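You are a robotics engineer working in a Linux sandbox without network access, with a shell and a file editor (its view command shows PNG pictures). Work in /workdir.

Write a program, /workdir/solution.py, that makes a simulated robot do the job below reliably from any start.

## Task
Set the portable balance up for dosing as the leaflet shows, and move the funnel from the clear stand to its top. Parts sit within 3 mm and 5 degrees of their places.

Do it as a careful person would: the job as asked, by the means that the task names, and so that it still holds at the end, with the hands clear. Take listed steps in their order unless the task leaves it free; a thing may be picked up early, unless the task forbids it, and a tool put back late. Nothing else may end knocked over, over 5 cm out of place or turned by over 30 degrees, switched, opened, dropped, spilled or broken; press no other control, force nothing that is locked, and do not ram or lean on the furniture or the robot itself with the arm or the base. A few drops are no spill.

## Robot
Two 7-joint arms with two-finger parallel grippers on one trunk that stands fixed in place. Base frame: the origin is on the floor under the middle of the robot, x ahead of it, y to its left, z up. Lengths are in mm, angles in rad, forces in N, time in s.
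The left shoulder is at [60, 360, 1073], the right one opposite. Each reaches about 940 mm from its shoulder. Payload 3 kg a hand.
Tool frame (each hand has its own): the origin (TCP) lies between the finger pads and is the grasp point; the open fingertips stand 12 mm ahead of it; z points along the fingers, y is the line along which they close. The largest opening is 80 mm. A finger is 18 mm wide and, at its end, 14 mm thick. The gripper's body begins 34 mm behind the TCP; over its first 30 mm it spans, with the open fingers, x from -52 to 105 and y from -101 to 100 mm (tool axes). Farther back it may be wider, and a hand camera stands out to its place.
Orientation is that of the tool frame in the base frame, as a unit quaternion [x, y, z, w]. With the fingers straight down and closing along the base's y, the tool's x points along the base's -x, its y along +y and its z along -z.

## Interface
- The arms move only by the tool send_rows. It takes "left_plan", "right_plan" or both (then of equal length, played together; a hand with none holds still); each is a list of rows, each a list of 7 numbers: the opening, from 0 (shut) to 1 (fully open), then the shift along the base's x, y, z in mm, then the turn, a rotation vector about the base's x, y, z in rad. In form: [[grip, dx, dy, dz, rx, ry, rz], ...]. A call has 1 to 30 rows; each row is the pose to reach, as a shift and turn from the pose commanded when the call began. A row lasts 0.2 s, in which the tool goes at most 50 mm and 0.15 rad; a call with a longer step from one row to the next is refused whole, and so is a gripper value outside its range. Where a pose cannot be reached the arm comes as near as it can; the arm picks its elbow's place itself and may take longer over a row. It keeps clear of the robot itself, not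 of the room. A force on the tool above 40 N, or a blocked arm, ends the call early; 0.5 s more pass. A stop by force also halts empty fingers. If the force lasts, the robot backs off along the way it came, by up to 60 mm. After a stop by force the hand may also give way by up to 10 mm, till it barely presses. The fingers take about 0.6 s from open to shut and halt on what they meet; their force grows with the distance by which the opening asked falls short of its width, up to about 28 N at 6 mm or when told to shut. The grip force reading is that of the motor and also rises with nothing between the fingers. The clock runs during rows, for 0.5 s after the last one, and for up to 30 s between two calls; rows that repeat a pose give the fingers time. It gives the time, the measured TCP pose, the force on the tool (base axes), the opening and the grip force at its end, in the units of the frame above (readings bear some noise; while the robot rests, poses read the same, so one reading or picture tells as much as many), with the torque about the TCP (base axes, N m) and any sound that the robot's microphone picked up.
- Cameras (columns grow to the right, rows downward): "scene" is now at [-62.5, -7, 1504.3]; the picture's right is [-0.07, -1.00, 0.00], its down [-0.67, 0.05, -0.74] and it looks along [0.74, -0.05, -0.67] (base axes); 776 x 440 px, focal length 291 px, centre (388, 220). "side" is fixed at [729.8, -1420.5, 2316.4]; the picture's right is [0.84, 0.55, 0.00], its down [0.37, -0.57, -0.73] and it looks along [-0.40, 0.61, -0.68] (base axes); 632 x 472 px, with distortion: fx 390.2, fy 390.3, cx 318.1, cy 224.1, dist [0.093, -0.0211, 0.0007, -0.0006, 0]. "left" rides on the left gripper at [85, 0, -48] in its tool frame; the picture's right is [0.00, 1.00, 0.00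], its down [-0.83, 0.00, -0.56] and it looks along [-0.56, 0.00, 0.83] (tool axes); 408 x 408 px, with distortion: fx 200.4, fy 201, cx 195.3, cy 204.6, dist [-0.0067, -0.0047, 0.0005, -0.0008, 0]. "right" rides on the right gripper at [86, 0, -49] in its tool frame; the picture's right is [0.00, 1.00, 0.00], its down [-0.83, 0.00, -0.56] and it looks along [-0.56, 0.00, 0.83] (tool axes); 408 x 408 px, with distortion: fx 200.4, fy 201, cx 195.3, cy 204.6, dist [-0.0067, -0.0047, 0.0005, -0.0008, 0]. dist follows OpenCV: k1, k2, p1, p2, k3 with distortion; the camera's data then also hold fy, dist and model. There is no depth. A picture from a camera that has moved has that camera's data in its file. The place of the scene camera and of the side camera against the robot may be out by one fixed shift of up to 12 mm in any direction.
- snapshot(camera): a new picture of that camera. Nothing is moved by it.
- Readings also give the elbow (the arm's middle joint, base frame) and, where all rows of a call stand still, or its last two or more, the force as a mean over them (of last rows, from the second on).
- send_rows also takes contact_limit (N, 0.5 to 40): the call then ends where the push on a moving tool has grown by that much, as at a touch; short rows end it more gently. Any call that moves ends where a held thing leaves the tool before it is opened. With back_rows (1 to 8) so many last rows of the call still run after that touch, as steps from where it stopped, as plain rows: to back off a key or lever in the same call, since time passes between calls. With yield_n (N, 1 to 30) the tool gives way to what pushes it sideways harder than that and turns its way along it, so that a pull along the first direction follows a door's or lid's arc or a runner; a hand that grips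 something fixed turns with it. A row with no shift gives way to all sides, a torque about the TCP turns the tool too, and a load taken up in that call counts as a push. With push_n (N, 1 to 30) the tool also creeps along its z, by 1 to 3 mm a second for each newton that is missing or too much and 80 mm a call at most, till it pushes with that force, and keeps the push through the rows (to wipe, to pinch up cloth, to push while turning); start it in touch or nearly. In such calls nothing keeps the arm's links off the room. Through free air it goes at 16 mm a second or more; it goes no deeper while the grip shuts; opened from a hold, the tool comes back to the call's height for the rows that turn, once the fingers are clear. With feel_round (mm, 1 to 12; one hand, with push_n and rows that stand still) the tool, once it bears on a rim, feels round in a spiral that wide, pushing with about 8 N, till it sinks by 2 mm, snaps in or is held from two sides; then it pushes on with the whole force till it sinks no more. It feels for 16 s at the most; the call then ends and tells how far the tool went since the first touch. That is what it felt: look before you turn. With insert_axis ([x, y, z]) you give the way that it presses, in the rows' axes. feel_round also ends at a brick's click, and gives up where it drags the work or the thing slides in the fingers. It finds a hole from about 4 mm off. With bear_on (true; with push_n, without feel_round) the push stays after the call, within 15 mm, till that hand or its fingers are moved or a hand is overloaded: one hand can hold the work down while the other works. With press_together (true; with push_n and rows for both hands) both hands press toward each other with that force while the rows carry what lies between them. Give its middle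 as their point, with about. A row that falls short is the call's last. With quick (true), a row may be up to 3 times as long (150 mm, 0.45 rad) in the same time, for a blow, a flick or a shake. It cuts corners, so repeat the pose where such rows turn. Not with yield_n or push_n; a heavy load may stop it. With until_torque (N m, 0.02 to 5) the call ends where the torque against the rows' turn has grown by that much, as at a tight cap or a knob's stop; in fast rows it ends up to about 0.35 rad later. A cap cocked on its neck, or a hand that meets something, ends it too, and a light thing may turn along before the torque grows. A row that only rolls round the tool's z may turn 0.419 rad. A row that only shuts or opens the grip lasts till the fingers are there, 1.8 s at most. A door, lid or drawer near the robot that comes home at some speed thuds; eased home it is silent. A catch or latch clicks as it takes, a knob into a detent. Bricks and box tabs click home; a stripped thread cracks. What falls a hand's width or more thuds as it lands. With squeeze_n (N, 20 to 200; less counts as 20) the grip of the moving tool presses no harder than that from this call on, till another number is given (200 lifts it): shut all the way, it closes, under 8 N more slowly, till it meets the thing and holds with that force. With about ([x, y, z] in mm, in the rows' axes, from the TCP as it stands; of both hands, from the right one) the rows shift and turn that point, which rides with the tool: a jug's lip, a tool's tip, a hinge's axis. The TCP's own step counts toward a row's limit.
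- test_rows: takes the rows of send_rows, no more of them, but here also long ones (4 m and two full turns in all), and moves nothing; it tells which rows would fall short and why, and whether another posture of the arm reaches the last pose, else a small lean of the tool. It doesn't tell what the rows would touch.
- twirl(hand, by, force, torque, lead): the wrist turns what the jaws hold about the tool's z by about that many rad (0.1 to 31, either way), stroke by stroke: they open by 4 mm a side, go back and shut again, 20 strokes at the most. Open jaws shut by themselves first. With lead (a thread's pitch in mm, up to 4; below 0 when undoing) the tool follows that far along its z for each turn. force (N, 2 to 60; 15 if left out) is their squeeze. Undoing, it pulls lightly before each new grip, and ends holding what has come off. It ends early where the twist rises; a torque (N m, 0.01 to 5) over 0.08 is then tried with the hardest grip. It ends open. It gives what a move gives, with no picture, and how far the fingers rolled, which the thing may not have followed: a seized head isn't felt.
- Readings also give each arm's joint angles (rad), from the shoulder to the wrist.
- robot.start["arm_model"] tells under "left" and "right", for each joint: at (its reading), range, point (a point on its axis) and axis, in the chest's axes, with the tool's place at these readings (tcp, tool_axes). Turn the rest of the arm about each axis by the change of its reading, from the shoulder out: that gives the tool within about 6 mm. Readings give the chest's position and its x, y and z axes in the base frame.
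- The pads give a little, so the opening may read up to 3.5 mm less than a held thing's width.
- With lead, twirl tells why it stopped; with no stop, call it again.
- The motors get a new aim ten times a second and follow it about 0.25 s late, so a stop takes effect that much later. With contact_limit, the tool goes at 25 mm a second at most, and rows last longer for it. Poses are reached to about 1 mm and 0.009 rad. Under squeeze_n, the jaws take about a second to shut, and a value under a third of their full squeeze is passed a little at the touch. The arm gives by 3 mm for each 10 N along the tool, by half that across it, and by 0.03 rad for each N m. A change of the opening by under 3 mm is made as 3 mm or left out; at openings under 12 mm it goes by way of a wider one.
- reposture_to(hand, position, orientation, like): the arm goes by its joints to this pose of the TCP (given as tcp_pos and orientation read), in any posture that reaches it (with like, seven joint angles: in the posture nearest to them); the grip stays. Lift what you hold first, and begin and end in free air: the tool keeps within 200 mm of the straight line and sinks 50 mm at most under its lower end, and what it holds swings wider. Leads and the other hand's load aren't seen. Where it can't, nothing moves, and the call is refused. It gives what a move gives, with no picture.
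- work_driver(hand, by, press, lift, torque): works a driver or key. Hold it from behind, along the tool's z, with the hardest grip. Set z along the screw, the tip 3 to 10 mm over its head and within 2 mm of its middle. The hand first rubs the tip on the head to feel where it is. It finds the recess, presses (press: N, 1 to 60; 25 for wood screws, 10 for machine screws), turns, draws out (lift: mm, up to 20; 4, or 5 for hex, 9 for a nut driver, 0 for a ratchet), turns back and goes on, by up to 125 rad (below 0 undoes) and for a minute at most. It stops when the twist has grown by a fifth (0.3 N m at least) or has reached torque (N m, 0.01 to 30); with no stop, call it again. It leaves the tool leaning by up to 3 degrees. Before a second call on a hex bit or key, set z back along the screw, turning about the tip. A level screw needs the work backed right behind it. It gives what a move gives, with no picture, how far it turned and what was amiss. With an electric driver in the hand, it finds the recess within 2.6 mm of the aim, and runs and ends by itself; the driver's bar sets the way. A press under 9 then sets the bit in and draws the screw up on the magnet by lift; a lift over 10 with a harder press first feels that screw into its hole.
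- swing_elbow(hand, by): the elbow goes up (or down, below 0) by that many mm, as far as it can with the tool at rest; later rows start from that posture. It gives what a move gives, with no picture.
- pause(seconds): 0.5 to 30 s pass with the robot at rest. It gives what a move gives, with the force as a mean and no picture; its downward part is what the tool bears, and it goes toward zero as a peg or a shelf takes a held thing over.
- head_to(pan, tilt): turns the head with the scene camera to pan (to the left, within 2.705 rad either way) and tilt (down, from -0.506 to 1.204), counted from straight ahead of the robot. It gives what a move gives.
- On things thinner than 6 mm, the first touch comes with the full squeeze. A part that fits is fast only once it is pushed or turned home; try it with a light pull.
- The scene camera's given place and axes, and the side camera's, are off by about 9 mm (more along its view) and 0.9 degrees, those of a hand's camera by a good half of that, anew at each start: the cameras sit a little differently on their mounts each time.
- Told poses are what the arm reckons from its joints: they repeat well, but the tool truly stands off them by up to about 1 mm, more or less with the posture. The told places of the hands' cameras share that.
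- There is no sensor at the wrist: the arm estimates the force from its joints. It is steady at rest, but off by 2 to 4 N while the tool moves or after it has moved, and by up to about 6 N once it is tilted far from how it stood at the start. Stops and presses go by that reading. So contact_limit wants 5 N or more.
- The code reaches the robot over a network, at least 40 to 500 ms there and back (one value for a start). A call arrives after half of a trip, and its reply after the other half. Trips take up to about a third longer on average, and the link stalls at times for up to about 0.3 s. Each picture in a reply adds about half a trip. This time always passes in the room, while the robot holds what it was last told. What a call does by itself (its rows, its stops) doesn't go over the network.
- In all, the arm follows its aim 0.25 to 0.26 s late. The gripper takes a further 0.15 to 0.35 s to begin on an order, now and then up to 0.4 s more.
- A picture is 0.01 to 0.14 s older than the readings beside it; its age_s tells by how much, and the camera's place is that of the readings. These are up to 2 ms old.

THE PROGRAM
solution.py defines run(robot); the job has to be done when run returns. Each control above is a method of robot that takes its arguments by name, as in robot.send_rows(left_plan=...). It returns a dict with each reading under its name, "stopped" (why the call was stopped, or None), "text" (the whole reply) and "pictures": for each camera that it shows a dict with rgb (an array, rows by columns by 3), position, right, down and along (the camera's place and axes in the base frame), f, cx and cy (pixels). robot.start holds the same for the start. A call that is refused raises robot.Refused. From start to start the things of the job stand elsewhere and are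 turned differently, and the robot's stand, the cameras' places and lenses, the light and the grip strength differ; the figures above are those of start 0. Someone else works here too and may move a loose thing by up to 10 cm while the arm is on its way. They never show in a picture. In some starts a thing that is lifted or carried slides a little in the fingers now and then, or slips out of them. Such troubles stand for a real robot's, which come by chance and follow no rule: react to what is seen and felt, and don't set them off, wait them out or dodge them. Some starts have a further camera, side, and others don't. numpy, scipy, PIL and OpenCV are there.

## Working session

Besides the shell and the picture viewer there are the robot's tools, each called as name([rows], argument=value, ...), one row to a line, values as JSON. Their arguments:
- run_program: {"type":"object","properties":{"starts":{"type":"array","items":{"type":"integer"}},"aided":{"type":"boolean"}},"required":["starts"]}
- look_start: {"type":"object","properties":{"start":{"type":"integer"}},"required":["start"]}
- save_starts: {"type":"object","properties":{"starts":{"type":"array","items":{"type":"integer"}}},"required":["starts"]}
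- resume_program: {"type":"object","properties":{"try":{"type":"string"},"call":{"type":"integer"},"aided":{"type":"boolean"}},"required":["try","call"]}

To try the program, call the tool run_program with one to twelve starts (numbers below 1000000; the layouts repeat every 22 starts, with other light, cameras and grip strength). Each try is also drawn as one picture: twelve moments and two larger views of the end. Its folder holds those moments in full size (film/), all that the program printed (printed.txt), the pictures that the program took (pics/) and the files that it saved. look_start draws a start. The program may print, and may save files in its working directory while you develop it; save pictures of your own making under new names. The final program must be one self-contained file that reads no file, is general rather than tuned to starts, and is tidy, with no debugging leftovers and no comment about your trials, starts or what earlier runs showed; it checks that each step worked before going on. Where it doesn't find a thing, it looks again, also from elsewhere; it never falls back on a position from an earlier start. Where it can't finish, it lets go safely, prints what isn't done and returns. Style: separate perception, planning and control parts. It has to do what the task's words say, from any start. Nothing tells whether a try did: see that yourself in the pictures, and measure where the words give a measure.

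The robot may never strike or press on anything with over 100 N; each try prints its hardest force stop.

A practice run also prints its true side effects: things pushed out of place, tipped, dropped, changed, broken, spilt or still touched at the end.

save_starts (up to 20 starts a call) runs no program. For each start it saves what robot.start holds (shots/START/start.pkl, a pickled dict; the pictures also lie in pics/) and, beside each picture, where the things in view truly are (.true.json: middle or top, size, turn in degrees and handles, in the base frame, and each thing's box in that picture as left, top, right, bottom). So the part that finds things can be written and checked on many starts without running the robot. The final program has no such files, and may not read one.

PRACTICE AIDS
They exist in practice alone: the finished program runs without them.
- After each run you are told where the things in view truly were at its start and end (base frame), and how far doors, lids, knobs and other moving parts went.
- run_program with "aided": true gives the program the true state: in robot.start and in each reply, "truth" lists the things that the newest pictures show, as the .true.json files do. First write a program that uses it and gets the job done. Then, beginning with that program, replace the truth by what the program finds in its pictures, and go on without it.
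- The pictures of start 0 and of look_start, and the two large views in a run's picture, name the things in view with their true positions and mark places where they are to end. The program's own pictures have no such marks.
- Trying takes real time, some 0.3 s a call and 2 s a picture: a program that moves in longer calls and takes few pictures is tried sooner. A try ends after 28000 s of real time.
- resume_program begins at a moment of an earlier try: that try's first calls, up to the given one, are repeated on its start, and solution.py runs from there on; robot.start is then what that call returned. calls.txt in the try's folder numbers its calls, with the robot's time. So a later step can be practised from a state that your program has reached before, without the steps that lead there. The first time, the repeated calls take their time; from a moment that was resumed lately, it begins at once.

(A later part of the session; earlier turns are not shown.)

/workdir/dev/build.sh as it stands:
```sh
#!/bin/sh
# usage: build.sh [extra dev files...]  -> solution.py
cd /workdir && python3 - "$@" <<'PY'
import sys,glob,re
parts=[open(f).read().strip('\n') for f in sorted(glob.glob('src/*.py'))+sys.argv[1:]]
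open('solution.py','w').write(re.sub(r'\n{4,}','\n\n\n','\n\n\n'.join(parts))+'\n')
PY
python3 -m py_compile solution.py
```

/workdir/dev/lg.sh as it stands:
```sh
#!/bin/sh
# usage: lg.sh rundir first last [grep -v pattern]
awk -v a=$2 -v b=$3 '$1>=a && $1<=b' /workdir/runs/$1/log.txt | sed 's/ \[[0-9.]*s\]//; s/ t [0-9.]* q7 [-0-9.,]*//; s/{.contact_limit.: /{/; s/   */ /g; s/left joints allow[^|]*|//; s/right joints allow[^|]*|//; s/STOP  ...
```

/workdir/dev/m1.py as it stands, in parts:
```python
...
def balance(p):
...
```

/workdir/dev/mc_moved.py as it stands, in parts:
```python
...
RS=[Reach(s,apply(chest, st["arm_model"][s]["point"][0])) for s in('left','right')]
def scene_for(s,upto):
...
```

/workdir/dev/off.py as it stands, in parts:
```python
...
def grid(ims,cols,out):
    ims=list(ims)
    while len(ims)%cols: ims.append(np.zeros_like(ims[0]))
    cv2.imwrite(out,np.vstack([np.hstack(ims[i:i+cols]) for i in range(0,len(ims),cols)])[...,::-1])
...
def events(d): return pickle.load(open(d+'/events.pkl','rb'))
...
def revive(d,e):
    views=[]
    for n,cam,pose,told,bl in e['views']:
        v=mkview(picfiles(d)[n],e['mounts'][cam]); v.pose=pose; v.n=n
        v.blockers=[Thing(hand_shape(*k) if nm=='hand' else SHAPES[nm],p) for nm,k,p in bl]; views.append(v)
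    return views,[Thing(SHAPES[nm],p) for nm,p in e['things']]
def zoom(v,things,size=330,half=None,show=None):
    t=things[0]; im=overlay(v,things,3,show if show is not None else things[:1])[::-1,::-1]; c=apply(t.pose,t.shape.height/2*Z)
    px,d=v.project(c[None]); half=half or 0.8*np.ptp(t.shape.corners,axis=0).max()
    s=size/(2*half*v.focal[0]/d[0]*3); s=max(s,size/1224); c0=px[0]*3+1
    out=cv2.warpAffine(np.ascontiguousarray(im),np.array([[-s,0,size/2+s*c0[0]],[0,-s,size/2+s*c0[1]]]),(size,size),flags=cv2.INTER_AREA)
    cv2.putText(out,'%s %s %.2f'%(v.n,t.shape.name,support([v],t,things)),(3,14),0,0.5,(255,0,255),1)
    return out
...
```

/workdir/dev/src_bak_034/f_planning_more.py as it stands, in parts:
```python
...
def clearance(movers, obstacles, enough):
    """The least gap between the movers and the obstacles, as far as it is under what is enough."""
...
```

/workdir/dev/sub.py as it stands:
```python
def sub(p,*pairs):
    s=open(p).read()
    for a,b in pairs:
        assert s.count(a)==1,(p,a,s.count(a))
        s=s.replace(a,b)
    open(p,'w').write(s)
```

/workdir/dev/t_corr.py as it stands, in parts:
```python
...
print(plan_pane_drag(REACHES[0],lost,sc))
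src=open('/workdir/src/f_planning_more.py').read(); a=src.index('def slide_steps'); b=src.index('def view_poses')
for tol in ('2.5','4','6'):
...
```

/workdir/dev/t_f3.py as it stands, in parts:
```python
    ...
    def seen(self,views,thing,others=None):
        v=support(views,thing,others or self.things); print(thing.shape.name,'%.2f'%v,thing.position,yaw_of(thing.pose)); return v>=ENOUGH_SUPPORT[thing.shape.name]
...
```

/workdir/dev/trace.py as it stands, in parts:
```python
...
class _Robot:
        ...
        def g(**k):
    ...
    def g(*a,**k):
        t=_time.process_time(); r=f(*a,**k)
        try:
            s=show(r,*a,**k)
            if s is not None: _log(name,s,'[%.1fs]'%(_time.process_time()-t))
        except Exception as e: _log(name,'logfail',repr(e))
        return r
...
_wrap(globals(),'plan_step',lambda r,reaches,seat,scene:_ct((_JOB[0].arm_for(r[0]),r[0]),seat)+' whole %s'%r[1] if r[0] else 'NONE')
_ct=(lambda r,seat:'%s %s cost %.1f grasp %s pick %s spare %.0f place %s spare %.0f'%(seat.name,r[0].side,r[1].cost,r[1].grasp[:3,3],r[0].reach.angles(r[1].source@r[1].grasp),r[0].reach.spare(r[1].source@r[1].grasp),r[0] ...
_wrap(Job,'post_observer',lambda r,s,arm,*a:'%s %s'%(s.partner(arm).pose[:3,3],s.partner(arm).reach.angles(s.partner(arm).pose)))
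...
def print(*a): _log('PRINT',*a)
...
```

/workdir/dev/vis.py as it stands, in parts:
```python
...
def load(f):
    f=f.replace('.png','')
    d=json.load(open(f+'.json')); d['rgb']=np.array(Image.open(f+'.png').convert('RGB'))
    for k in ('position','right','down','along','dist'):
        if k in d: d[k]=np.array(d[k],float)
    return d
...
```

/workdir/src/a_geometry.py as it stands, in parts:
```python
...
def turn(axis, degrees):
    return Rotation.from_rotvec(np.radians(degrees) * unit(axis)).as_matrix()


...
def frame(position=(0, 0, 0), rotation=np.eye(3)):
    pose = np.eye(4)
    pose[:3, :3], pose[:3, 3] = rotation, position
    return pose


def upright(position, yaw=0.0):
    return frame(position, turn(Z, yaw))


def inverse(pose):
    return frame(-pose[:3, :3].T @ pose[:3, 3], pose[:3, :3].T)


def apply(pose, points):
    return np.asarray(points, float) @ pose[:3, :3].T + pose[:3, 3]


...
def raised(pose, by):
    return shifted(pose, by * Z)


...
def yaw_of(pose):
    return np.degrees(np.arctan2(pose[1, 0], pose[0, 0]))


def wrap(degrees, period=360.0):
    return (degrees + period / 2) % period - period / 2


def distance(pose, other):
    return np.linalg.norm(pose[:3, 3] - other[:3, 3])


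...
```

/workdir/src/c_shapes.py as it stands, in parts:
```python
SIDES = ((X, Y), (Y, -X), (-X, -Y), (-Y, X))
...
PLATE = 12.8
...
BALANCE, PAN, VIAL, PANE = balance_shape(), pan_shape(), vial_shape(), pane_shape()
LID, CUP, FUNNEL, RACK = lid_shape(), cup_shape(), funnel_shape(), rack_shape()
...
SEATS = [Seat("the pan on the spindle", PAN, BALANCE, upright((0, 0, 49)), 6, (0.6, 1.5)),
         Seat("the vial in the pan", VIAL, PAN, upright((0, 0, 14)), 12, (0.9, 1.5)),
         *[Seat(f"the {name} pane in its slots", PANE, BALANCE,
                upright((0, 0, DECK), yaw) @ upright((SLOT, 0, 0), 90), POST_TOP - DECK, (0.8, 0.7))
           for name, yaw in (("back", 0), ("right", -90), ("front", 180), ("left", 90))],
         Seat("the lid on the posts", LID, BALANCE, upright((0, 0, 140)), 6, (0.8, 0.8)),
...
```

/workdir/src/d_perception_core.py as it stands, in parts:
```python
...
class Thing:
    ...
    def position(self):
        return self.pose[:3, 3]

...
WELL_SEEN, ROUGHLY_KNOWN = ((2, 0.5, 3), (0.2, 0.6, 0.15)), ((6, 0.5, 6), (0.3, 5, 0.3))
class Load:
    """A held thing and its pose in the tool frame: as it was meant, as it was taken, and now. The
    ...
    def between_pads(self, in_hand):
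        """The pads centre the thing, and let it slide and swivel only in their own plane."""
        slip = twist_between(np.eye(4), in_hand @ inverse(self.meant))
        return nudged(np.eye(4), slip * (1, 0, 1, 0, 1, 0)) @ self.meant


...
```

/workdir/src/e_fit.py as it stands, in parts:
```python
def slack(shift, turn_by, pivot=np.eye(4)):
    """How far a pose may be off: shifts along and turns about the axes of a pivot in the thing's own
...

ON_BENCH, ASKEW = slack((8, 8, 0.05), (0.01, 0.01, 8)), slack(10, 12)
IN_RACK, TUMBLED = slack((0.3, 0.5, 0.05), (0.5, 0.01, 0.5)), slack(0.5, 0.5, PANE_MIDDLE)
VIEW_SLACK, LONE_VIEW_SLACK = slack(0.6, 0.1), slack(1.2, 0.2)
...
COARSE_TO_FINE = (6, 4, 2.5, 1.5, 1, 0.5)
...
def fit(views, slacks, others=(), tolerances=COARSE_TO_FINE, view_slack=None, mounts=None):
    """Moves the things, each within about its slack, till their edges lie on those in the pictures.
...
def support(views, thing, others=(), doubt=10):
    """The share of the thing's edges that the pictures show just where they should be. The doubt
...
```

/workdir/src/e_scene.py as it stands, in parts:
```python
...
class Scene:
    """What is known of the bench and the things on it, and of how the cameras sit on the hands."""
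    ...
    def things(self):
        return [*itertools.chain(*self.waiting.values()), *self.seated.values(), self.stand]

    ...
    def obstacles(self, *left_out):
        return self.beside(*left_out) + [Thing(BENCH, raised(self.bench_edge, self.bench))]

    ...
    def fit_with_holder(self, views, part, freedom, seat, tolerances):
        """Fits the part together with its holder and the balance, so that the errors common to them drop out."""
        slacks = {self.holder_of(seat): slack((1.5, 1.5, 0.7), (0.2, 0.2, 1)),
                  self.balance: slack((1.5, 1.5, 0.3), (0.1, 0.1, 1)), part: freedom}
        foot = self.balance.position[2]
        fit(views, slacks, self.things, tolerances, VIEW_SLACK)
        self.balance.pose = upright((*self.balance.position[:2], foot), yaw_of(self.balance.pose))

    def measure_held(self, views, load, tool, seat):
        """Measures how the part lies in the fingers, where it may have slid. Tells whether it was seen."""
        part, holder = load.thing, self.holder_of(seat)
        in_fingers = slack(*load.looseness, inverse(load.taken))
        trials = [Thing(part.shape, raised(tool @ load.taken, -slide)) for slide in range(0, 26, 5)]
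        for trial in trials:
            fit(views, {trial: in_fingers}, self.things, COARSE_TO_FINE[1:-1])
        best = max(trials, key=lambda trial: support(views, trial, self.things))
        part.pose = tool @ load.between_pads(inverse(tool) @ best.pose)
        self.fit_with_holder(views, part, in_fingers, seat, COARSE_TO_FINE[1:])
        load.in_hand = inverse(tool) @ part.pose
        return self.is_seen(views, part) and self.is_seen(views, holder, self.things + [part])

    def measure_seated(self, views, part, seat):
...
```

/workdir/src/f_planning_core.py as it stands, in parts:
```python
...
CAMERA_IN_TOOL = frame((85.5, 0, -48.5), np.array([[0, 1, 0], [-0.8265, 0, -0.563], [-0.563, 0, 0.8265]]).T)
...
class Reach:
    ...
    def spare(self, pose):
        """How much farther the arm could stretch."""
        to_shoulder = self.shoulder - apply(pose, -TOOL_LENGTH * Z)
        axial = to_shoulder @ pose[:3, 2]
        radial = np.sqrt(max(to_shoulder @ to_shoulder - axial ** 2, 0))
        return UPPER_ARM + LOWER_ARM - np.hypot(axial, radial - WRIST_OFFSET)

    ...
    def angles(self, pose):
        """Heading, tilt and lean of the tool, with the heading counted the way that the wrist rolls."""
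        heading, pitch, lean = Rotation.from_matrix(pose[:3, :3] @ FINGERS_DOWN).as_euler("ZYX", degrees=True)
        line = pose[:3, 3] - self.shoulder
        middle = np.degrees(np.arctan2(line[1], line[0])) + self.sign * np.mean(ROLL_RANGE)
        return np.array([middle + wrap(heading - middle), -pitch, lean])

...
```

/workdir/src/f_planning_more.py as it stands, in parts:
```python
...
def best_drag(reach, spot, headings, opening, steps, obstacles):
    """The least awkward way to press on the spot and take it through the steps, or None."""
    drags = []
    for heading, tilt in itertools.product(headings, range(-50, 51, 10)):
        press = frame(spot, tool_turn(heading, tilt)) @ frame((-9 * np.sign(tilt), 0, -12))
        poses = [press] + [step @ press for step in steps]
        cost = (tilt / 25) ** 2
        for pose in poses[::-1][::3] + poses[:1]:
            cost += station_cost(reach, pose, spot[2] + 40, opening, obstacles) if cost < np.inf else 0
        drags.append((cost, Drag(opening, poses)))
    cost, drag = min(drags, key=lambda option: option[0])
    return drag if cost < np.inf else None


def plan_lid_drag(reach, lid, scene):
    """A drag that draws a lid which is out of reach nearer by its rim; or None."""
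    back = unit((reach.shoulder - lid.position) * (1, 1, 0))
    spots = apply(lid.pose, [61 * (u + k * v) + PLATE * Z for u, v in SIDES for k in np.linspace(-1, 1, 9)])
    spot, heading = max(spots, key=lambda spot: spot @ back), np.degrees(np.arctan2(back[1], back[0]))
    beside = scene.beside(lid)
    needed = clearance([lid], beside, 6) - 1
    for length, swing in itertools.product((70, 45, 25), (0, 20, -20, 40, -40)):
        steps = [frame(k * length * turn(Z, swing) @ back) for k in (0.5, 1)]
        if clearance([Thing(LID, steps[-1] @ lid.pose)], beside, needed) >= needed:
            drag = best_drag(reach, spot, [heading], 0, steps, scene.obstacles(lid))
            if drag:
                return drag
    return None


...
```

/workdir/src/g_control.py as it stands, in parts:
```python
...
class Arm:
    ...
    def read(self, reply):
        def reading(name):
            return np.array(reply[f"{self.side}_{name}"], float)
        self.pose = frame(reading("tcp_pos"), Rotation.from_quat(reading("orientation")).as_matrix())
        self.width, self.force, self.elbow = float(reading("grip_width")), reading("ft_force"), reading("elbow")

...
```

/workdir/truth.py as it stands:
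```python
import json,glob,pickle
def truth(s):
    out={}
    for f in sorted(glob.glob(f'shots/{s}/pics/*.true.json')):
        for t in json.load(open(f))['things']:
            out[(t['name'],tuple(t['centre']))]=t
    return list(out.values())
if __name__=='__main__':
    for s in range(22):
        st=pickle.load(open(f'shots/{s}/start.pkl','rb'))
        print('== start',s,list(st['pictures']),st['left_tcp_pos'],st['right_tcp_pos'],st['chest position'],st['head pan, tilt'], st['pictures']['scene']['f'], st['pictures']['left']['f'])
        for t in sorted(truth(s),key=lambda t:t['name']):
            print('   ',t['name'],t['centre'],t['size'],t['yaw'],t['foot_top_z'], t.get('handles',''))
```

```bash
cd /workdir && python3 - <<'EOF'
exec(open('dev/sub.py').read())
sub('src/f_planning_more.py',
('''    spots = apply(lid.pose, [61 * (u + k * v) + PLATE * Z for u, v in SIDES for k in np.linspace(-1, 1, 9)])
    spot, heading = max(spots, key=lambda spot: spot @ back), np.degrees(np.arctan2(back[1], back[0]))
    beside = scene.beside(lid)
    needed = clearance([lid], beside, 6) - 1
    for length, swing in itertools.product((70, 45, 25), (0, 20, -20, 40, -40)):
        steps = [frame(k * length * turn(Z, swing) @ back) for k in (0.5, 1)]
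        if clearance([Thing(LID, steps[-1] @ lid.pose)], beside, needed) >= needed:
            drag = best_drag(reach, spot, [heading], 0, steps, scene.obstacles(lid))
            if drag:
                return drag
    return None
''','''    spots = apply(lid.pose, [61 * (u + k * v) + PLATE * Z for u, v in SIDES for k in np.arange(-1, 1, 0.25)])
    spots, heading = sorted(spots, key=lambda spot: -spot @ back)[:10], np.degrees(np.arctan2(back[1], back[0]))
    beside = scene.beside(lid)
    needed = clearance([lid], beside, 6) - 1
    for length, swing, spot in itertools.product((70, 45, 25), (0, 20, -20, 40, -40), spots):
        steps = [frame(k * length * turn(Z, swing) @ back) for k in (0.5, 1)]
        if clearance([Thing(LID, step @ lid.pose) for step in steps], beside, needed) >= needed:
            drag = best_drag(reach, spot, [heading], 0, steps, scene.obstacles(lid))
            if drag:
                return drag
    return None
'''),
('''range(-50, 51, 10)):
        press''','''range(-50, 51, 5)):
        press'''))
EOF
cat > /tmp/t5.py <<'EOF'
src=open('/workdir/dev/mc_moved.py').read(); exec(src[:src.index('def one')])
import re
cases=[(10,(930,94)),(14,(962,179)),(15,(996,244)),(8,(1000,174))]+[(int(m[1]),(float(m[2]),float(m[3]))) for m in re.finditer(r'lid drag (\d+) \[ *(\d+)\. +(\d+)\.\]',open('/tmp/mc.txt').read())]
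for s,xy in cases:
    sc,seat=scene_for(s,LID); lid=sc.waiting[LID][0]; lid.pose=upright((*xy,725),yaw_of(lid.pose)); t=time.time(); g=plan_lid_drag(RS[0],lid,sc)
    print(s,xy,g and ('at',apply(inverse(lid.pose),g.poses[0][:3,3]).round(),RS[0].angles(g.poses[0]).round(),'spare %.0f'%RS[0].spare(g.poses[0]),(g.poses[-1]-g.poses[0])[:2,3].round()),'%.0fs'%(time.time()-t))
EOF
OMP_NUM_THREADS=1 python3 /tmp/t5.py | sed 's/array//g'; cat dev/x_far.py
```

```text
10 (930, 94) ('at', ([-60., -44.,  28.]), ([-197.,  -30.,    0.]), 'spare 28', ([-38.,  59.])) 1s
14 (962, 179) ('at', ([ 45., -59.,  28.]), ([-191.,  -30.,    0.]), 'spare 22', ([-69.,  14.])) 0s
15 (996, 244) ('at', ([-46., -62.,  28.]), ([-187.,  -40.,    0.]), 'spare 5', ([-59., -38.])) 1s
8 (1000, 174) None 3s
0 (963.0, 123.0) ('at', ([-61., -61.,  28.]), ([-195.,  -35.,    0.]), 'spare 24', ([-68.,  18.])) 0s
1 (960.0, 183.0) ('at', ([-61., -59.,  28.]), ([-191.,  -30.,    0.]), 'spare 24', ([-69.,  13.])) 0s
2 (988.0, 209.0) ('at', ([-61., -61.,  28.]), ([-189.,  -35.,    0.]), 'spare 14', ([-69.,  11.])) 0s
6 (998.0, 246.0) ('at', ([-61., -61.,  28.]), ([-187.,  -35.,    0.]), 'spare 10', ([-69.,   8.])) 0s
8 (952.0, 114.0) ('at', ([-61., -61.,  28.]), ([-195.,  -35.,    0.]), 'spare 20', ([-67.,  19.])) 0s
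6 (940.0, 163.0) ('at', ([-59., -57.,  27.]), ([-193.,  -20.,    0.]), 'spare 27', ([-68.,  15.])) 0s
8 (968.0, 148.0) ('at', ([-61., -61.,  28.]), ([-193.,  -35.,    0.]), 'spare 11', ([-68.,  16.])) 0s
9 (984.0, 203.0) ('at', ([-61., -61.,  28.]), ([-190.,  -35.,    0.]), 'spare 16', ([-69.,  12.])) 0s
11 (986.0, 274.0) ('at', ([-61., -61.,  28.]), ([-185.,  -35.,    0.]), 'spare 20', ([-70.,   6.])) 0s
12 (967.0, 169.0) ('at', ([-60., -59.,  28.]), ([-192.,  -30.,    0.]), 'spare 28', ([-69.,  14.])) 0s
11 (960.0, 140.0) ('at', ([-61., -61.,  28.]), ([-194.,  -35.,    0.]), 'spare 30', ([-68.,  17.])) 0s
18 (953.0, 192.0) ('at', ([ 60., -58.,  27.]), ([-191.,  -25.,    0.]), 'spare 30', ([-69.,  13.])) 0s
17 (958.0, 210.0) ('at', ([ 61., -59.,  28.]), ([-189.,  -30.,    0.]), 'spare 26', ([-69.,  12.])) 0s
21 (937.0, 139.0) ('at', ([-61., -59.,  28.]), ([-194.,  -30.,    0.]), 'spare 32', ([-68.,  17.])) 0s
21 (943.0, 165.0) ('at', ([-61., -59.,  28.]), ([-192.,  -30.,    0.]), 'spare 30', ([-68.,  15.])) 0s


import types
_adv=Job.advance; _far=[]
def _f(self,seat):
    if seat.part is LID and not _far:
        lid=self.scene.waiting[LID][0]; self.transfer=None
        if lid.position[0]>965: _far.append(1); _log('AWAY DONE',lid.position); return
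        def away(reach,lid,scene):
            s=np.array([min(978-lid.position[0],60),4,0]); d=plan_lid_drag(reach,Thing(LID,shifted(lid.pose,s)),types.SimpleNamespace(beside=lambda l:scene.beside(lid),obstacles=lambda l:scene.obstacles(lid)))
            return Drag(0,[shifted(d.poses[0],-s),d.poses[0]])
        _log('AWAY'); return self.drag(lid,away)
    _adv(self,seat)
Job.advance=_f
```

```bash
cd /workdir; dev/build.sh dev/trace.py dev/x_far.py
```

```text
(no output)
```

run_program(starts=[4414,4410,4418], aided=true)

```text
start 4414: the program ran to its end; ended at 746 s after 402 calls; force stops 0; side effects: none; picture: runs/063_start4414/film.png
truly, at the start (base frame, mm): black vial pan middle [638.0, -193.0, 738.0], turned -80.0 degrees; dosing vial middle [728.0, -256.0, 753.0], turned -78.0 degrees; glass pane middle [713.0, 247.0, 782.0], turned -27.0 degrees; glass pane middle [695.0, 212.0, 782.0], turned -27.0 degrees; glass pane middle [677.0, 176.0, 782.0], turned -27.0 degrees; glass pane middle [659.0, 140.0, 782.0], turned -27.0 degrees; shield lid middle [905.0, 189.0, 740.0], turned -114.0 degrees; black funnel cup middle [822.0, -272.0, 810.0], turned -97.0 degrees; powder funnel middle [813.0, -341.0, 795.0], turned -97.0 degrees; pane rack middle [686.0, 194.0, 739.0], turned -117.0 degrees
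truly, at the end (base frame, mm): black vial pan middle [771.0, -35.0, 787.0], turned -65.0 degrees; dosing vial middle [770.0, -35.0, 816.0], turned -62.0 degrees; glass pane middle [757.0, 20.0, 820.0], turned 15.0 degrees; glass pane middle [716.0, -49.0, 820.0], turned -75.0 degrees; glass pane middle [826.0, -21.0, 820.0], turned -75.0 degrees; glass pane middle [785.0, -90.0, 820.0], turned 15.0 degrees; shield lid middle [770.0, -35.0, 880.0], turned -75.0 degrees; black funnel cup middle [771.0, -34.0, 896.0], turned -127.0 degrees; powder funnel middle [771.0, -34.0, 894.0], turned -98.0 degrees; pane rack middle [686.0, 194.0, 739.0], turned -117.0 degrees; clear stand middle [817.0, -306.0, 767.0], turned -97.0 degrees

start 4410: the program ran to its end; ended at 704 s after 427 calls; force stops 0; side effects: none; picture: runs/063_start4410/film.png
truly, at the start (base frame, mm): black vial pan middle [636.0, -226.0, 738.0], turned -53.0 degrees; dosing vial middle [742.0, -205.0, 753.0], turned -100.0 degrees; glass pane middle [666.0, 251.0, 782.0], turned 9.0 degrees; glass pane middle [672.0, 211.0, 782.0], turned 9.0 degrees; glass pane middle [678.0, 172.0, 782.0], turned 9.0 degrees; glass pane middle [685.0, 132.0, 782.0], turned 9.0 degrees; shield lid middle [885.0, 179.0, 740.0], turned -84.0 degrees; black funnel cup middle [868.0, -253.0, 810.0], turned -97.0 degrees; powder funnel middle [860.0, -323.0, 795.0], turned -97.0 degrees; pane rack middle [675.0, 191.0, 739.0], turned -81.0 degrees; portable balance middle [780.0, -50.0, 798.0], turned -90.0 degrees
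truly, at the end (base frame, mm): black vial pan middle [779.0, -25.0, 787.0], turned -37.0 degrees; dosing vial middle [779.0, -25.0, 816.0], turned -122.0 degrees; glass pane middle [763.0, 29.0, 820.0], turned 16.0 degrees; glass pane middle [724.0, -40.0, 820.0], turned -74.0 degrees; glass pane middle [794.0, -80.0, 820.0], turned 16.0 degrees; glass pane middle [834.0, -10.0, 820.0], turned -74.0 degrees; shield lid middle [779.0, -26.0, 880.0], turned -74.0 degrees; black funnel cup middle [780.0, -25.0, 896.0], turned -134.0 degrees; powder funnel middle [780.0, -25.0, 894.0], turned -96.0 degrees; pane rack middle [675.0, 189.0, 739.0], turned -82.0 degrees

start 4418: the program ran to its end; ended at 784 s after 457 calls; force stops 0; side effects: none; picture: runs/063_start4418/film.png
truly, at the start (base frame, mm): black vial pan middle [712.0, -219.0, 738.0], turned -119.0 degrees; dosing vial middle [689.0, -374.0, 753.0], turned -126.0 degrees; glass pane middle [699.0, 234.0, 782.0], turned -23.0 degrees; glass pane middle [684.0, 197.0, 782.0], turned -23.0 degrees; glass pane middle [668.0, 161.0, 782.0], turned -23.0 degrees; glass pane middle [652.0, 124.0, 782.0], turned -23.0 degrees; shield lid middle [914.0, 206.0, 740.0], turned -119.0 degrees; black funnel cup middle [842.0, -253.0, 810.0], turned -110.0 degrees; powder funnel middle [817.0, -319.0, 795.0], turned -110.0 degrees; pane rack middle [676.0, 179.0, 739.0], turned -113.0 degrees; portable balance middle [780.0, -50.0, 798.0], turned -90.0 degrees; clear stand middle [829.0, -287.0, 767.0], turned -110.0 degrees
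truly, at the end (base frame, mm): black vial pan middle [773.0, -36.0, 787.0], turned -121.0 degrees; dosing vial middle [773.0, -36.0, 816.0], turned -121.0 degrees; glass pane middle [787.0, -91.0, 820.0], turned 14.0 degrees; glass pane middle [760.0, 19.0, 820.0], turned 14.0 degrees; glass pane middle [717.0, -49.0, 820.0], turned -76.0 degrees; glass pane middle [828.0, -22.0, 820.0], turned -76.0 degrees; shield lid middle [773.0, -36.0, 880.0], turned -166.0 degrees; black funnel cup middle [773.0, -37.0, 896.0], turned -133.0 degrees; powder funnel middle [773.0, -37.0, 894.0], turned -107.0 degrees; pane rack middle [676.0, 180.0, 739.0], turned -113.0 degrees; clear stand middle [830.0, -290.0, 767.0], turned -110.0 degrees
```

```bash
cd /workdir && for s in 4414 4410 4418; do echo == $s; W=150 dev/lg.sh 063_start$s 200 999 | grep "AWAY\|seek lid\|TROUBLE\|plan_step [Nt][Oh][Ne].*\(lid\|E\)\|push_n\|8.0}"; done
```

```text
== 4414
270 AWAY
278 rows l 11 [59.5 4.7 0. ] g0 {'push_n': 8.0} -> [885.8 162.6 753.2] f [-0.7 -1.7 2.2] w 0.0
281 seek lid True (958.7 198.1 726.0 y-20.7 l0.0)
281 AWAY
288 rows l 4 [18.6 5. 0. ] g0 {'push_n': 8.0} -> [901.5 166.3 753.5] f [-1.8 -1.4 4.1] w 0.0
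291 seek lid True (976.4 202.7 726.0 y-19.9 l0.0)
291 AWAY DONE [976.4 202.7 726. ]
291 plan_step NONE
298 rows l 12 [-69.4 12. 0. ] g0 {'push_n': 8.0} -> [844.4 174.5 753.4] f [ 6.6 -2.1 20.7] w 0.0
301 seek lid True (921.0 210.8 726.0 y-20.8 l0.0)
301 plan_step the lid on the posts left cost 5.5 grasp [ 2.2 0.6 30.5] pick [-185.8 -40. 0. ] spare 15 place [-150.3 -40. 0. ] spare 52 whole True
331 plan_step the cup in the lid's collar right cost 3.1 grasp [-0.3 0. 36.7] pick [30. 5. 0.] spare 55 place [-0.3 5. -0.1] spare 41 whole True
== 4410
277 AWAY
284 rows l 11 [60.2 4.1 0. ] g0 {'push_n': 8.0} -> [881.5 236. 753.2] f [-1.9 -1.6 2.6] w 0.0
287 seek lid True (929.4 170.1 726.3 y-5.4 l0.0)
287 AWAY
294 rows l 9 [48.2 4.4 0. ] g0 {'push_n': 8.0} -> [922.9 240.4 753.5] f [-2. -0.2 0.5] w 0.0
297 seek lid True (951.9 166.7 726.3 y-12.8 l0.0)
297 AWAY
304 rows l 5 [25.4 4.5 0. ] g0 {'push_n': 8.0} -> [911.2 154.6 753.3] f [-3.3 -0.6 1.2] w 0.0
307 seek lid True (966.2 170.7 726.3 y-9.7 l0.0)
307 AWAY DONE [966.2 170.7 726.3]
307 plan_step NONE
314 rows l 12 [-69. 14.6 0. ] g0 {'push_n': 8.0} -> [861.4 252.7 753.3] f [ 1.7 -2.4 19. ] w 0.0
317 seek lid True (910.7 184.0 726.3 y-7.9 l0.0)
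317 plan_step the lid on the posts left cost 4.8 grasp [ 2.2 0. 30.5] pick [-187.9 -40. -0. ] spare 20 place [-164.4 -40. 0. ] spare 74 whole True
349 plan_step the cup in the lid's collar right cost 3.5 grasp [-0.9 0. 37.9] pick [37.5 15. 0. ] spare 36 place [ 0.8 15.1 0.1] spare 63 whole True
== 4418
262 AWAY
268 TROUBLE the lid is not where it was
274 seek lid True (970.9 254.1 724.5 y-30.6 l0.0)
274 AWAY DONE [970.9 254.1 724.5]
274 plan_step NONE
281 rows l 12 [-70. 7.6 0. ] g0 {'push_n': 8.0} -> [827.8 238.5 752.4] f [ 3.5 1.8 15.7] w 0.0
284 seek lid True (909.6 260.0 724.5 y-31.1 l0.0)
284 plan_step the lid on the posts left cost 3.4 grasp [-1.5 -0.9 30.4] pick [-1.1 30. -0. ] spare 21 place [-46. 30. -0.] spare 80 whole True
308 TROUBLE the lid is not in the hand as it should be
311 TROUBLE the lid slipped out of the fingers
325 seek lid True (915.8 269.5 724.5 y-41.9 l0.0)
325 plan_step the lid on the posts left cost 4.0 grasp [ 1.4 1.4 30.5] pick [-176.9 -35. -0. ] spare 22 place [-211.1 -35. 0. ] spare 92 whole True
337 TROUBLE the lid slipped out of the fingers
352 seek lid True (916.0 267.7 724.5 y138.9 l0.0)
352 plan_step the lid on the posts left cost 4.1 grasp [ 1.4 1.4 30.5] pick [-176.2 -35. -0.1] spare 21 place [-211. -35. 0.] spare 93 whole True
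384 plan_step the cup in the lid's collar right cost 3.2 grasp [-0.3 0. 36.7] pick [22.5 5. 0. ] spare 33 place [-0.8 5.1 0.1] spare 39 whole True
```

```bash
cd /workdir && W=165 dev/lg.sh 063_start4418 297 338 | grep -v "is_seen balance\|seek balance\|TEXT\|PRINT" | awk '$1<313 || $1>332'
```

```text
297 rows l 10 [ 0. 0. 146.7] g0 -> [908.9 260.1 931. ] f [-0.2 0.7 -1. ] w 49.8
299 rows l 13 [-136.2 -295.3 0.1] g0 -> [772.1 -35.7 931.5] f [-0.8 0.4 1.1] w 49.8
300 rows l 2 [ 0. 0. -1.] g0 {12.0} -> [772.1 -35.6 930.4] f [-2.2 -0.1 0.9] w 49.8
302 is_seen lid True (773.6 -36.7 900.9 y-75.6 l0.6) 0.46 0.64 err [ 0.5 -0.6 -0.6] yaw -166.0 tilt 0
302 measure_held lid True off seat [ 0.7 -0.1 36.4 0.2 -0.5 0.3] slid [ 0.6 -0.1 0.1]
303 rows l 8 [ -0.5 0.1 -25.1] g0 {12.0} -> [771.6 -35.4 906.3] f [-0.2 -0.8 2.7] w 49.5
304 rows l 2 [ 0.6 0.3 -1.3] g0 {12.0} -> [772.7 -34.8 906.1] f [-1.3 0.1 6.5] w 49.5
305 rows l 2 [-0.5 -0.3 -1.1] g0 {12.0} -> [772.8 -34.9 906.1] f [-0.6 1.1 7.6] w 49.5
306 rows l 2 [-0.6 -0.2 -1.1] g0 {12.0} -> [772.5 -35. 906. ] f [0.5 1.6 9.1] w 49.5
308 is_seen lid False (772.9 -35.3 871.4 y-75.7 l0.4) 0.26 0.54 err [-0. -0.4 -0.1] yaw -169.0 tilt 0
308 measure_held lid False off seat [-0.5 -0.6 6.9 -0.2 0.3 0.2] SLIDE [-0.4 0.5 -5. ]
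308 TROUBLE the lid is not in the hand as it should be
309 rows l 4 [ 0. 0. 30.1] g0 -> [771.5 -35.9 931.6] f [-1.6 1.9 0.3] w 49.5
311 rows l 13 [137.8 295.8 4.5] g0 -> [909.9 260.1 936.2] f [-0.5 0. 2.6] w 27.5 STOP 13 (left hand): the held thing left the tool; the commanded pose is now the mea
311 TROUBLE the lid slipped out of the fingers
312 rows l 3 [0. 0. 0.] g40 -> [909.8 260.1 936.3] f [-0.6 0. 2.5] w 40.0
333 rows l 2 [0.2 0.2 0. ] g70 {12.0} -> [914.1 269.3 778.9] f [-3.4 -0.8 1.2] w 70.0
334 rows l 8 [ 0. 0. -23.5] g70 {7.0} -> [914.1 269.3 755.5] f [-0.9 1.2 2.2] w 70.0
335 is_seen lid True (916.2 269.7 724.5 y138.1 l0.0) 0.81 err [ 0.2 0.7 -1. ] yaw -132.0 tilt 0
336 rows l 3 [0. 0. 0.] g0 -> [914. 269.4 755.3] f [0.2 2. 1.7] w 48.2
337 rows l 9 [ 0. 0. 30.] g0 {12.0} -> [914.3 269.3 785.7] f [1.2 1.1 2.2] w 28.0 STOP 9 (left hand): the held thing left the tool; the commanded pose is now the mea
337 TROUBLE the lid slipped out of the fingers
338 rows l 3 [0. 0. 0.] g40 -> [914.3 269.4 785.6] f [1.3 1.3 2.3] w 40.0
```

```bash
cd /workdir && cat > /tmp/t6.py <<'EOF'
exec(open('/workdir/dev/off.py').read())
ims=[]
for d,n in (('063_start4418',302),('063_start4418',308),('036_start38',294)):
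    d='/workdir/runs/'+d
    e=[e for e in events(d) if e['n']==n and e['things'][0][0]=='lid'][0]; views,things=revive(d,e)
    print(n,support(views,things[0],things))
    ims+=[zoom(v,things,340,100) for v in views]
grid([ims[i] for i in (0,2,4,1,3,5)],3,'/workdir/v/a.png')
EOF
OMP_NUM_THREADS=1 python3 /tmp/t6.py
```

```text
302 0.5616242247860175
308 0.4081600596610346
294 0.3197377445500586
```

View /workdir/v/a.png

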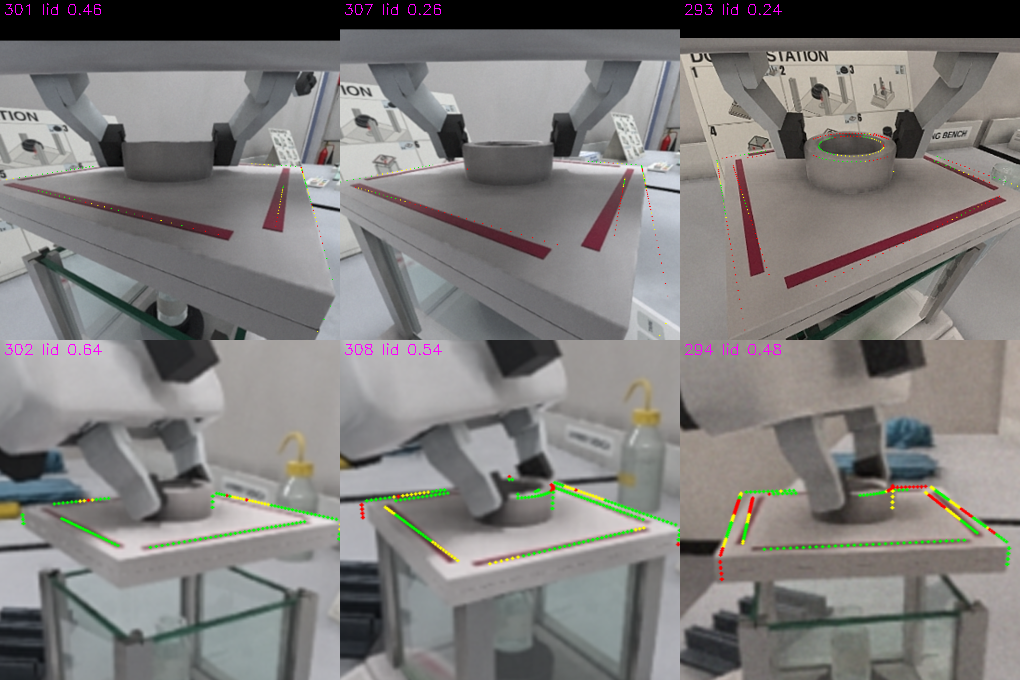

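```bash
cd /workdir && grep -n "class Load" -B8 -A26 src/*.py | cut -d- -f3- | cut -c1-130; grep -h "measure_held lid.*SLIDE" -B3 runs/0[3-6]*/log.txt | grep "is_seen lid\|SLIDE" | sed 's/TRUE.*err/err/; s/off seat//; s/  */ /g' | cut -c1-120 | head -24
```

```text
            for i in np.flatnonzero(solid.gap(centres) - mover.shape.radii < least):
                least = min(least, solid.gap(apply(relative, mover.shape.solids[i].skin)).min())
    return least


WELL_SEEN, ROUGHLY_KNOWN = ((2, 0.5, 3), (0.2, 0.6, 0.15)), ((6, 0.5, 6), (0.3, 5, 0.3))


src/d_perception_core.py:40:class Load:
    """A held thing and its pose in the tool frame: as it was meant, as it was taken, and now. The
    looseness tells by what shifts and turns it may be off."""

    def __init__(self, thing, meant, in_hand, looseness=WELL_SEEN):
        self.thing, self.meant, self.looseness = thing, meant, looseness
        self.taken = self.in_hand = self.between_pads(in_hand)

    def between_pads(self, in_hand):
        """The pads centre the thing, and let it slide and swivel only in their own plane."""
        slip = twist_between(np.eye(4), in_hand @ inverse(self.meant))
        return nudged(np.eye(4), slip * (1, 0, 1, 0, 1, 0)) @ self.meant


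def joined(store, contents):
    """One thing that stands for a store with what it holds."""
    members = [(thing.shape, inverse(store.pose) @ thing.pose) for thing in (store, *contents)]
    return Thing(Shape(store.shape.name, store.shape.solids, [moved(shape.edges, pose) for shape, pose in members],
                       marks=[moved(shape.marks, pose) for shape, pose in members]), store.pose)


class View:
    """A picture, the camera that took it and what stood in its way."""

    def __init__(self, camera, picture, mount, blockers=()):
        self.camera, self.blockers = camera, list(blockers)
        axes = np.array([picture[k] for k in ("right", "down", "along")], float).T
343 is_seen lid True (772.6 -35.9 890.8 y104.6 l1.2) 0.77 0.36 err [-1.1 1.1 0.3] yaw -76.0 tilt 1 [0.0s]
343 measure_held lid True [ 0.1 0.6 25.2 1.2 -0.4 0.3] SLIDE [-0.6 0.3 -5. ] [0.3s]
348 is_seen lid True (773.2 -35.9 877.1 y104.2 l0.2) 0.75 0.33 err [-1.9 1.1 1.6] yaw -76.0 tilt 0 [0.0s]
348 measure_held lid True [ 0.2 -0.2 11.4 -0.2 0. -0.1] SLIDE [-0.5 0.1 -4.3] [0.5s]
352 is_seen lid True (773.3 -36.6 877.3 y104.2 l0.3) 0.76 0.37 err [-1.6 0.4 0.8] yaw -76.0 tilt 0 [0.0s]
352 measure_held lid True [-0.4 -0.1 11.6 0.3 -0.1 -0.1] SLIDE [-0.8 0.2 -4.6] [0.5s]
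358 is_seen lid True (772.0 -35.9 875.8 y104.3 l0.2) 0.75 0.38 err [-2. 1.1 0.3] yaw -76.0 tilt 0 [0.0s]
358 measure_held lid True [ 0.4 1. 10.1 -0.1 0.1 0. ] SLIDE [-0.5 0.4 -4.9] [0.5s]
362 is_seen lid True (771.4 -35.6 876.4 y104.3 l0.3) 0.76 0.33 err [-1.6 0.4 0.9] yaw -76.0 tilt 0 [0.0s]
362 measure_held lid True [ 0.8 1.6 10.8 0.3 -0.1 -0. ] SLIDE [-0.4 0.3 -5. ] [0.5s]
368 is_seen lid True (773.7 -36.5 876.3 y104.3 l0.3) 0.77 0.33 err [-1.3 0.5 0.8] yaw -76.0 tilt 0 [0.0s]
368 measure_held lid True [-0.5 -0.4 10.6 0.3 -0. -0. ] SLIDE [-0.6 0.1 -5. ] [0.5s]
374 is_seen lid True (774.8 -36.6 876.0 y104.3 l0.5) 0.75 0.35 err [-1.4 0.4 0.5] yaw -76.0 tilt 0 [0.0s]
374 measure_held lid True [-1.1 -1.5 10.3 -0.5 0.1 0. ] SLIDE [-0.4 0.2 -5.4] [0.5s]
380 is_seen lid True (774.4 -35.2 877.3 y104.3 l0.4) 0.75 0.36 err [-1.5 0.8 0.8] yaw -76.0 tilt 0 [0.0s]
380 measure_held lid True [ 0.5 -1.5 11.7 0.4 -0.2 -0.1] SLIDE [-0.6 0.3 -4.6] [0.5s]
383 is_seen lid True (774.4 -36.4 876.5 y104.3 l0.3) 0.75 0.34 err [-1.6 0.6 1. ] yaw -76.0 tilt 0 [0.0s]
383 measure_held lid True [-0.8 -1.2 10.9 -0.3 0.2 0. ] SLIDE [-0.7 0.3 -4.9] [0.5s]
387 is_seen lid True (774.4 -36.9 875.4 y104.3 l0.1) 0.74 0.37 err [-1.6 1.1 -0.1] yaw -76.0 tilt 0 [0.0s]
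387 measure_held lid True [-1.3 -0.9 9.7 -0.1 0. -0. ] SLIDE [-0.8 0.2 -5.3] [0.4s]
393 is_seen lid True (773.0 -36.8 877.1 y104.3 l0.3) 0.75 0.37 err [-1.9 0.2 0.6] yaw -76.0 tilt 0 [0.0s]
393 measure_held lid True [-0.7 0.3 11.5 0.3 -0.1 -0. ] SLIDE [-1. 0.2 -4.9] [0.5s]
397 is_seen lid True (773.9 -36.8 877.5 y104.4 l0.9) 0.76 0.40 err [-1.9 1.2 1. ] yaw -76.0 tilt 1 [0.0s]
397 measure_held lid True [-0.9 -0.5 11.9 0.9 0.2 0.1] SLIDE [-0.9 0.2 -4.8] [0.5s]
```

```bash
cd /workdir && cat > /tmp/t7.py <<'EOF'
exec(open('/workdir/dev/off.py').read())
R=[]
for d in sorted(glob.glob('/workdir/runs/06[123]*'))+['/workdir/runs/036_start38']:
    L=open(d+'/log.txt').read()
    for e in events(d):
        if e['things'][0][0]=='lid' and len(e['views'])==2 and '\n%d measure_held lid'%e['n'] in L:
            views,things=revive(d,e); lid=things[0]; b=[t for t in things if t.shape is BALANCE][0]
            for v in views: v.pose=v.told@e['mounts'][v.camera]
            tool=views[0].told@inverse(CAMERA_IN_TOOL); y0=yaw_of(lid.pose)-yaw_of(b.pose); s0=support(views,lid,things); p0=lid.position.copy()
            fr=slack(*WELL_SEEN,inverse(lid.pose)@tool)+slack(0,(0,0,2))
            fit(views,{b:slack((1.5,1.5,0.3),(0.1,0.1,1)),lid:fr},things[1:],COARSE_TO_FINE[1:],VIEW_SLACK)
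            R.append((wrap(yaw_of(lid.pose)-yaw_of(b.pose)-y0),support(views,lid,things),d[-13:],e['n']))
dy=np.array([r[0] for r in R]); print(len(R),np.percentile(dy,[0,5,25,50,75,95,100]),'support',np.percentile([r[1] for r in R],[0,5,50]))
print([r for r in R if abs(r[0])>0.6])
EOF
OMP_NUM_THREADS=1 python3 /tmp/t7.py
```

```text
63 [-3.99 -0.28 -0.13  0.05  0.16  0.61  0.87] support [0.52 0.55 0.62]
[(np.float64(0.6184989352651087), np.float64(0.5831768689410252), '062_start3306', 281), (np.float64(0.8730443739917746), np.float64(0.6172977149741478), '062_start3309', 289), (np.float64(0.8332395442575944), np.float64(0.6503979806084622), '062_start3309', 295), (np.float64(0.7297574770936421), np.float64(0.5744256313406404), '062_start3310', 296), (np.float64(-2.9940993873689763), np.float64(0.5903206238232569), '063_start4418', 308), (np.float64(-3.9852996791361193), np.float64(0.5835229964803113), 's/036_start38', 294)]
```

```bash
cd /workdir && python3 - <<'EOF'
exec(open('dev/sub.py').read())
sub('src/e_scene.py',
('''        part.pose = tool @ load.between_pads(inverse(tool) @ best.pose)
        self.fit_with_holder(views, part, in_fingers, seat, COARSE_TO_FINE[1:])
''','''        part.pose = tool @ load.between_pads(inverse(tool) @ best.pose)
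        if part.shape is LID and distance(part.pose, tool @ load.taken) > 3:
            in_fingers = in_fingers + TWISTED
        self.fit_with_holder(views, part, in_fingers, seat, COARSE_TO_FINE)
'''),
('''        """Measures how the part lies in the fingers, where it may have slid. Tells whether it was seen."""
''','''        """Measures how the part lies in the fingers, where it may have slid; the lid may then have
        twisted on its round collar, too. Tells whether it was seen."""
'''))
sub('src/e_scene.py',('in_fingers, seat, COARSE_TO_FINE)','in_fingers, seat, COARSE_TO_FINE[1:])'))
sub('src/e_fit.py',('''ON_BENCH, ASKEW = slack((8, 8, 0.05), (0.01, 0.01, 8)), slack(10, 12)
''','''ON_BENCH, ASKEW, TWISTED = slack((8, 8, 0.05), (0.01, 0.01, 8)), slack(10, 12), slack(0, (0, 0, 3))
'''))
EOF
cat > /tmp/t8.py <<'EOF'
exec(open('/workdir/dev/off.py').read())
for d,n0,n in (('063_start4418',302,308),('036_start38',None,294)):
    d='/workdir/runs/'+d; ev=[e for e in events(d) if e['things'][0][0]=='lid' and len(e['views'])==2]
    e=[e for e in ev if e['n']==n][0]; views,things=revive(d,e); lid=things[0]
    for v in views: v.pose=v.told@e['mounts'][v.camera]
    tool=views[0].told@inverse(CAMERA_IN_TOOL)
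    sc=Scene(); sc.balance.pose=[t for t in things if t.shape is BALANCE][0].pose; sc.waiting={BALANCE:[sc.balance],PANE:[t for t in things if t.shape is PANE]}
    taken=inverse(tool)@raised(lid.pose,5); load=Load(lid,taken,taken); y=yaw_of(lid.pose)
    print(sc.measure_held(views,load,tool,SEATS[6]),yaw_of(lid.pose)-y,support(views,lid,sc.things))
EOF
OMP_NUM_THREADS=1 python3 /tmp/t8.py; grep -h "measure_held lid" runs/036_start38/log.txt | cut -c1-120
```

```text
True -3.1491504476603893 0.6104862884865139
True -4.043294287808536 0.5878152996483198
294 measure_held lid False off seat [-0.6  0.  31.2 -0.2  0.2  0. ] SLIDE [-0.6  0.6 -5.3] [0.9s]
332 measure_held lid True off seat [ 0.1  2.7 36.7  0.1  0.4  0.1] slid [1.1 0.2 0.6] [0.6s]
338 measure_held lid True off seat [ 0.6  0.3 10.4  0.  -0.2 -0.4] slid [0.9 0.1 0.7] [0.6s]
```

```bash
cd /workdir && awk 'length>120' src/*.py; dev/build.sh && cp solution.py dev/solution_064_untested.py && rm -rf dev/src_bak_064 && cp -r src dev/src_bak_064 && dev/build.sh dev/trace.py
```

```text
(no output)
```

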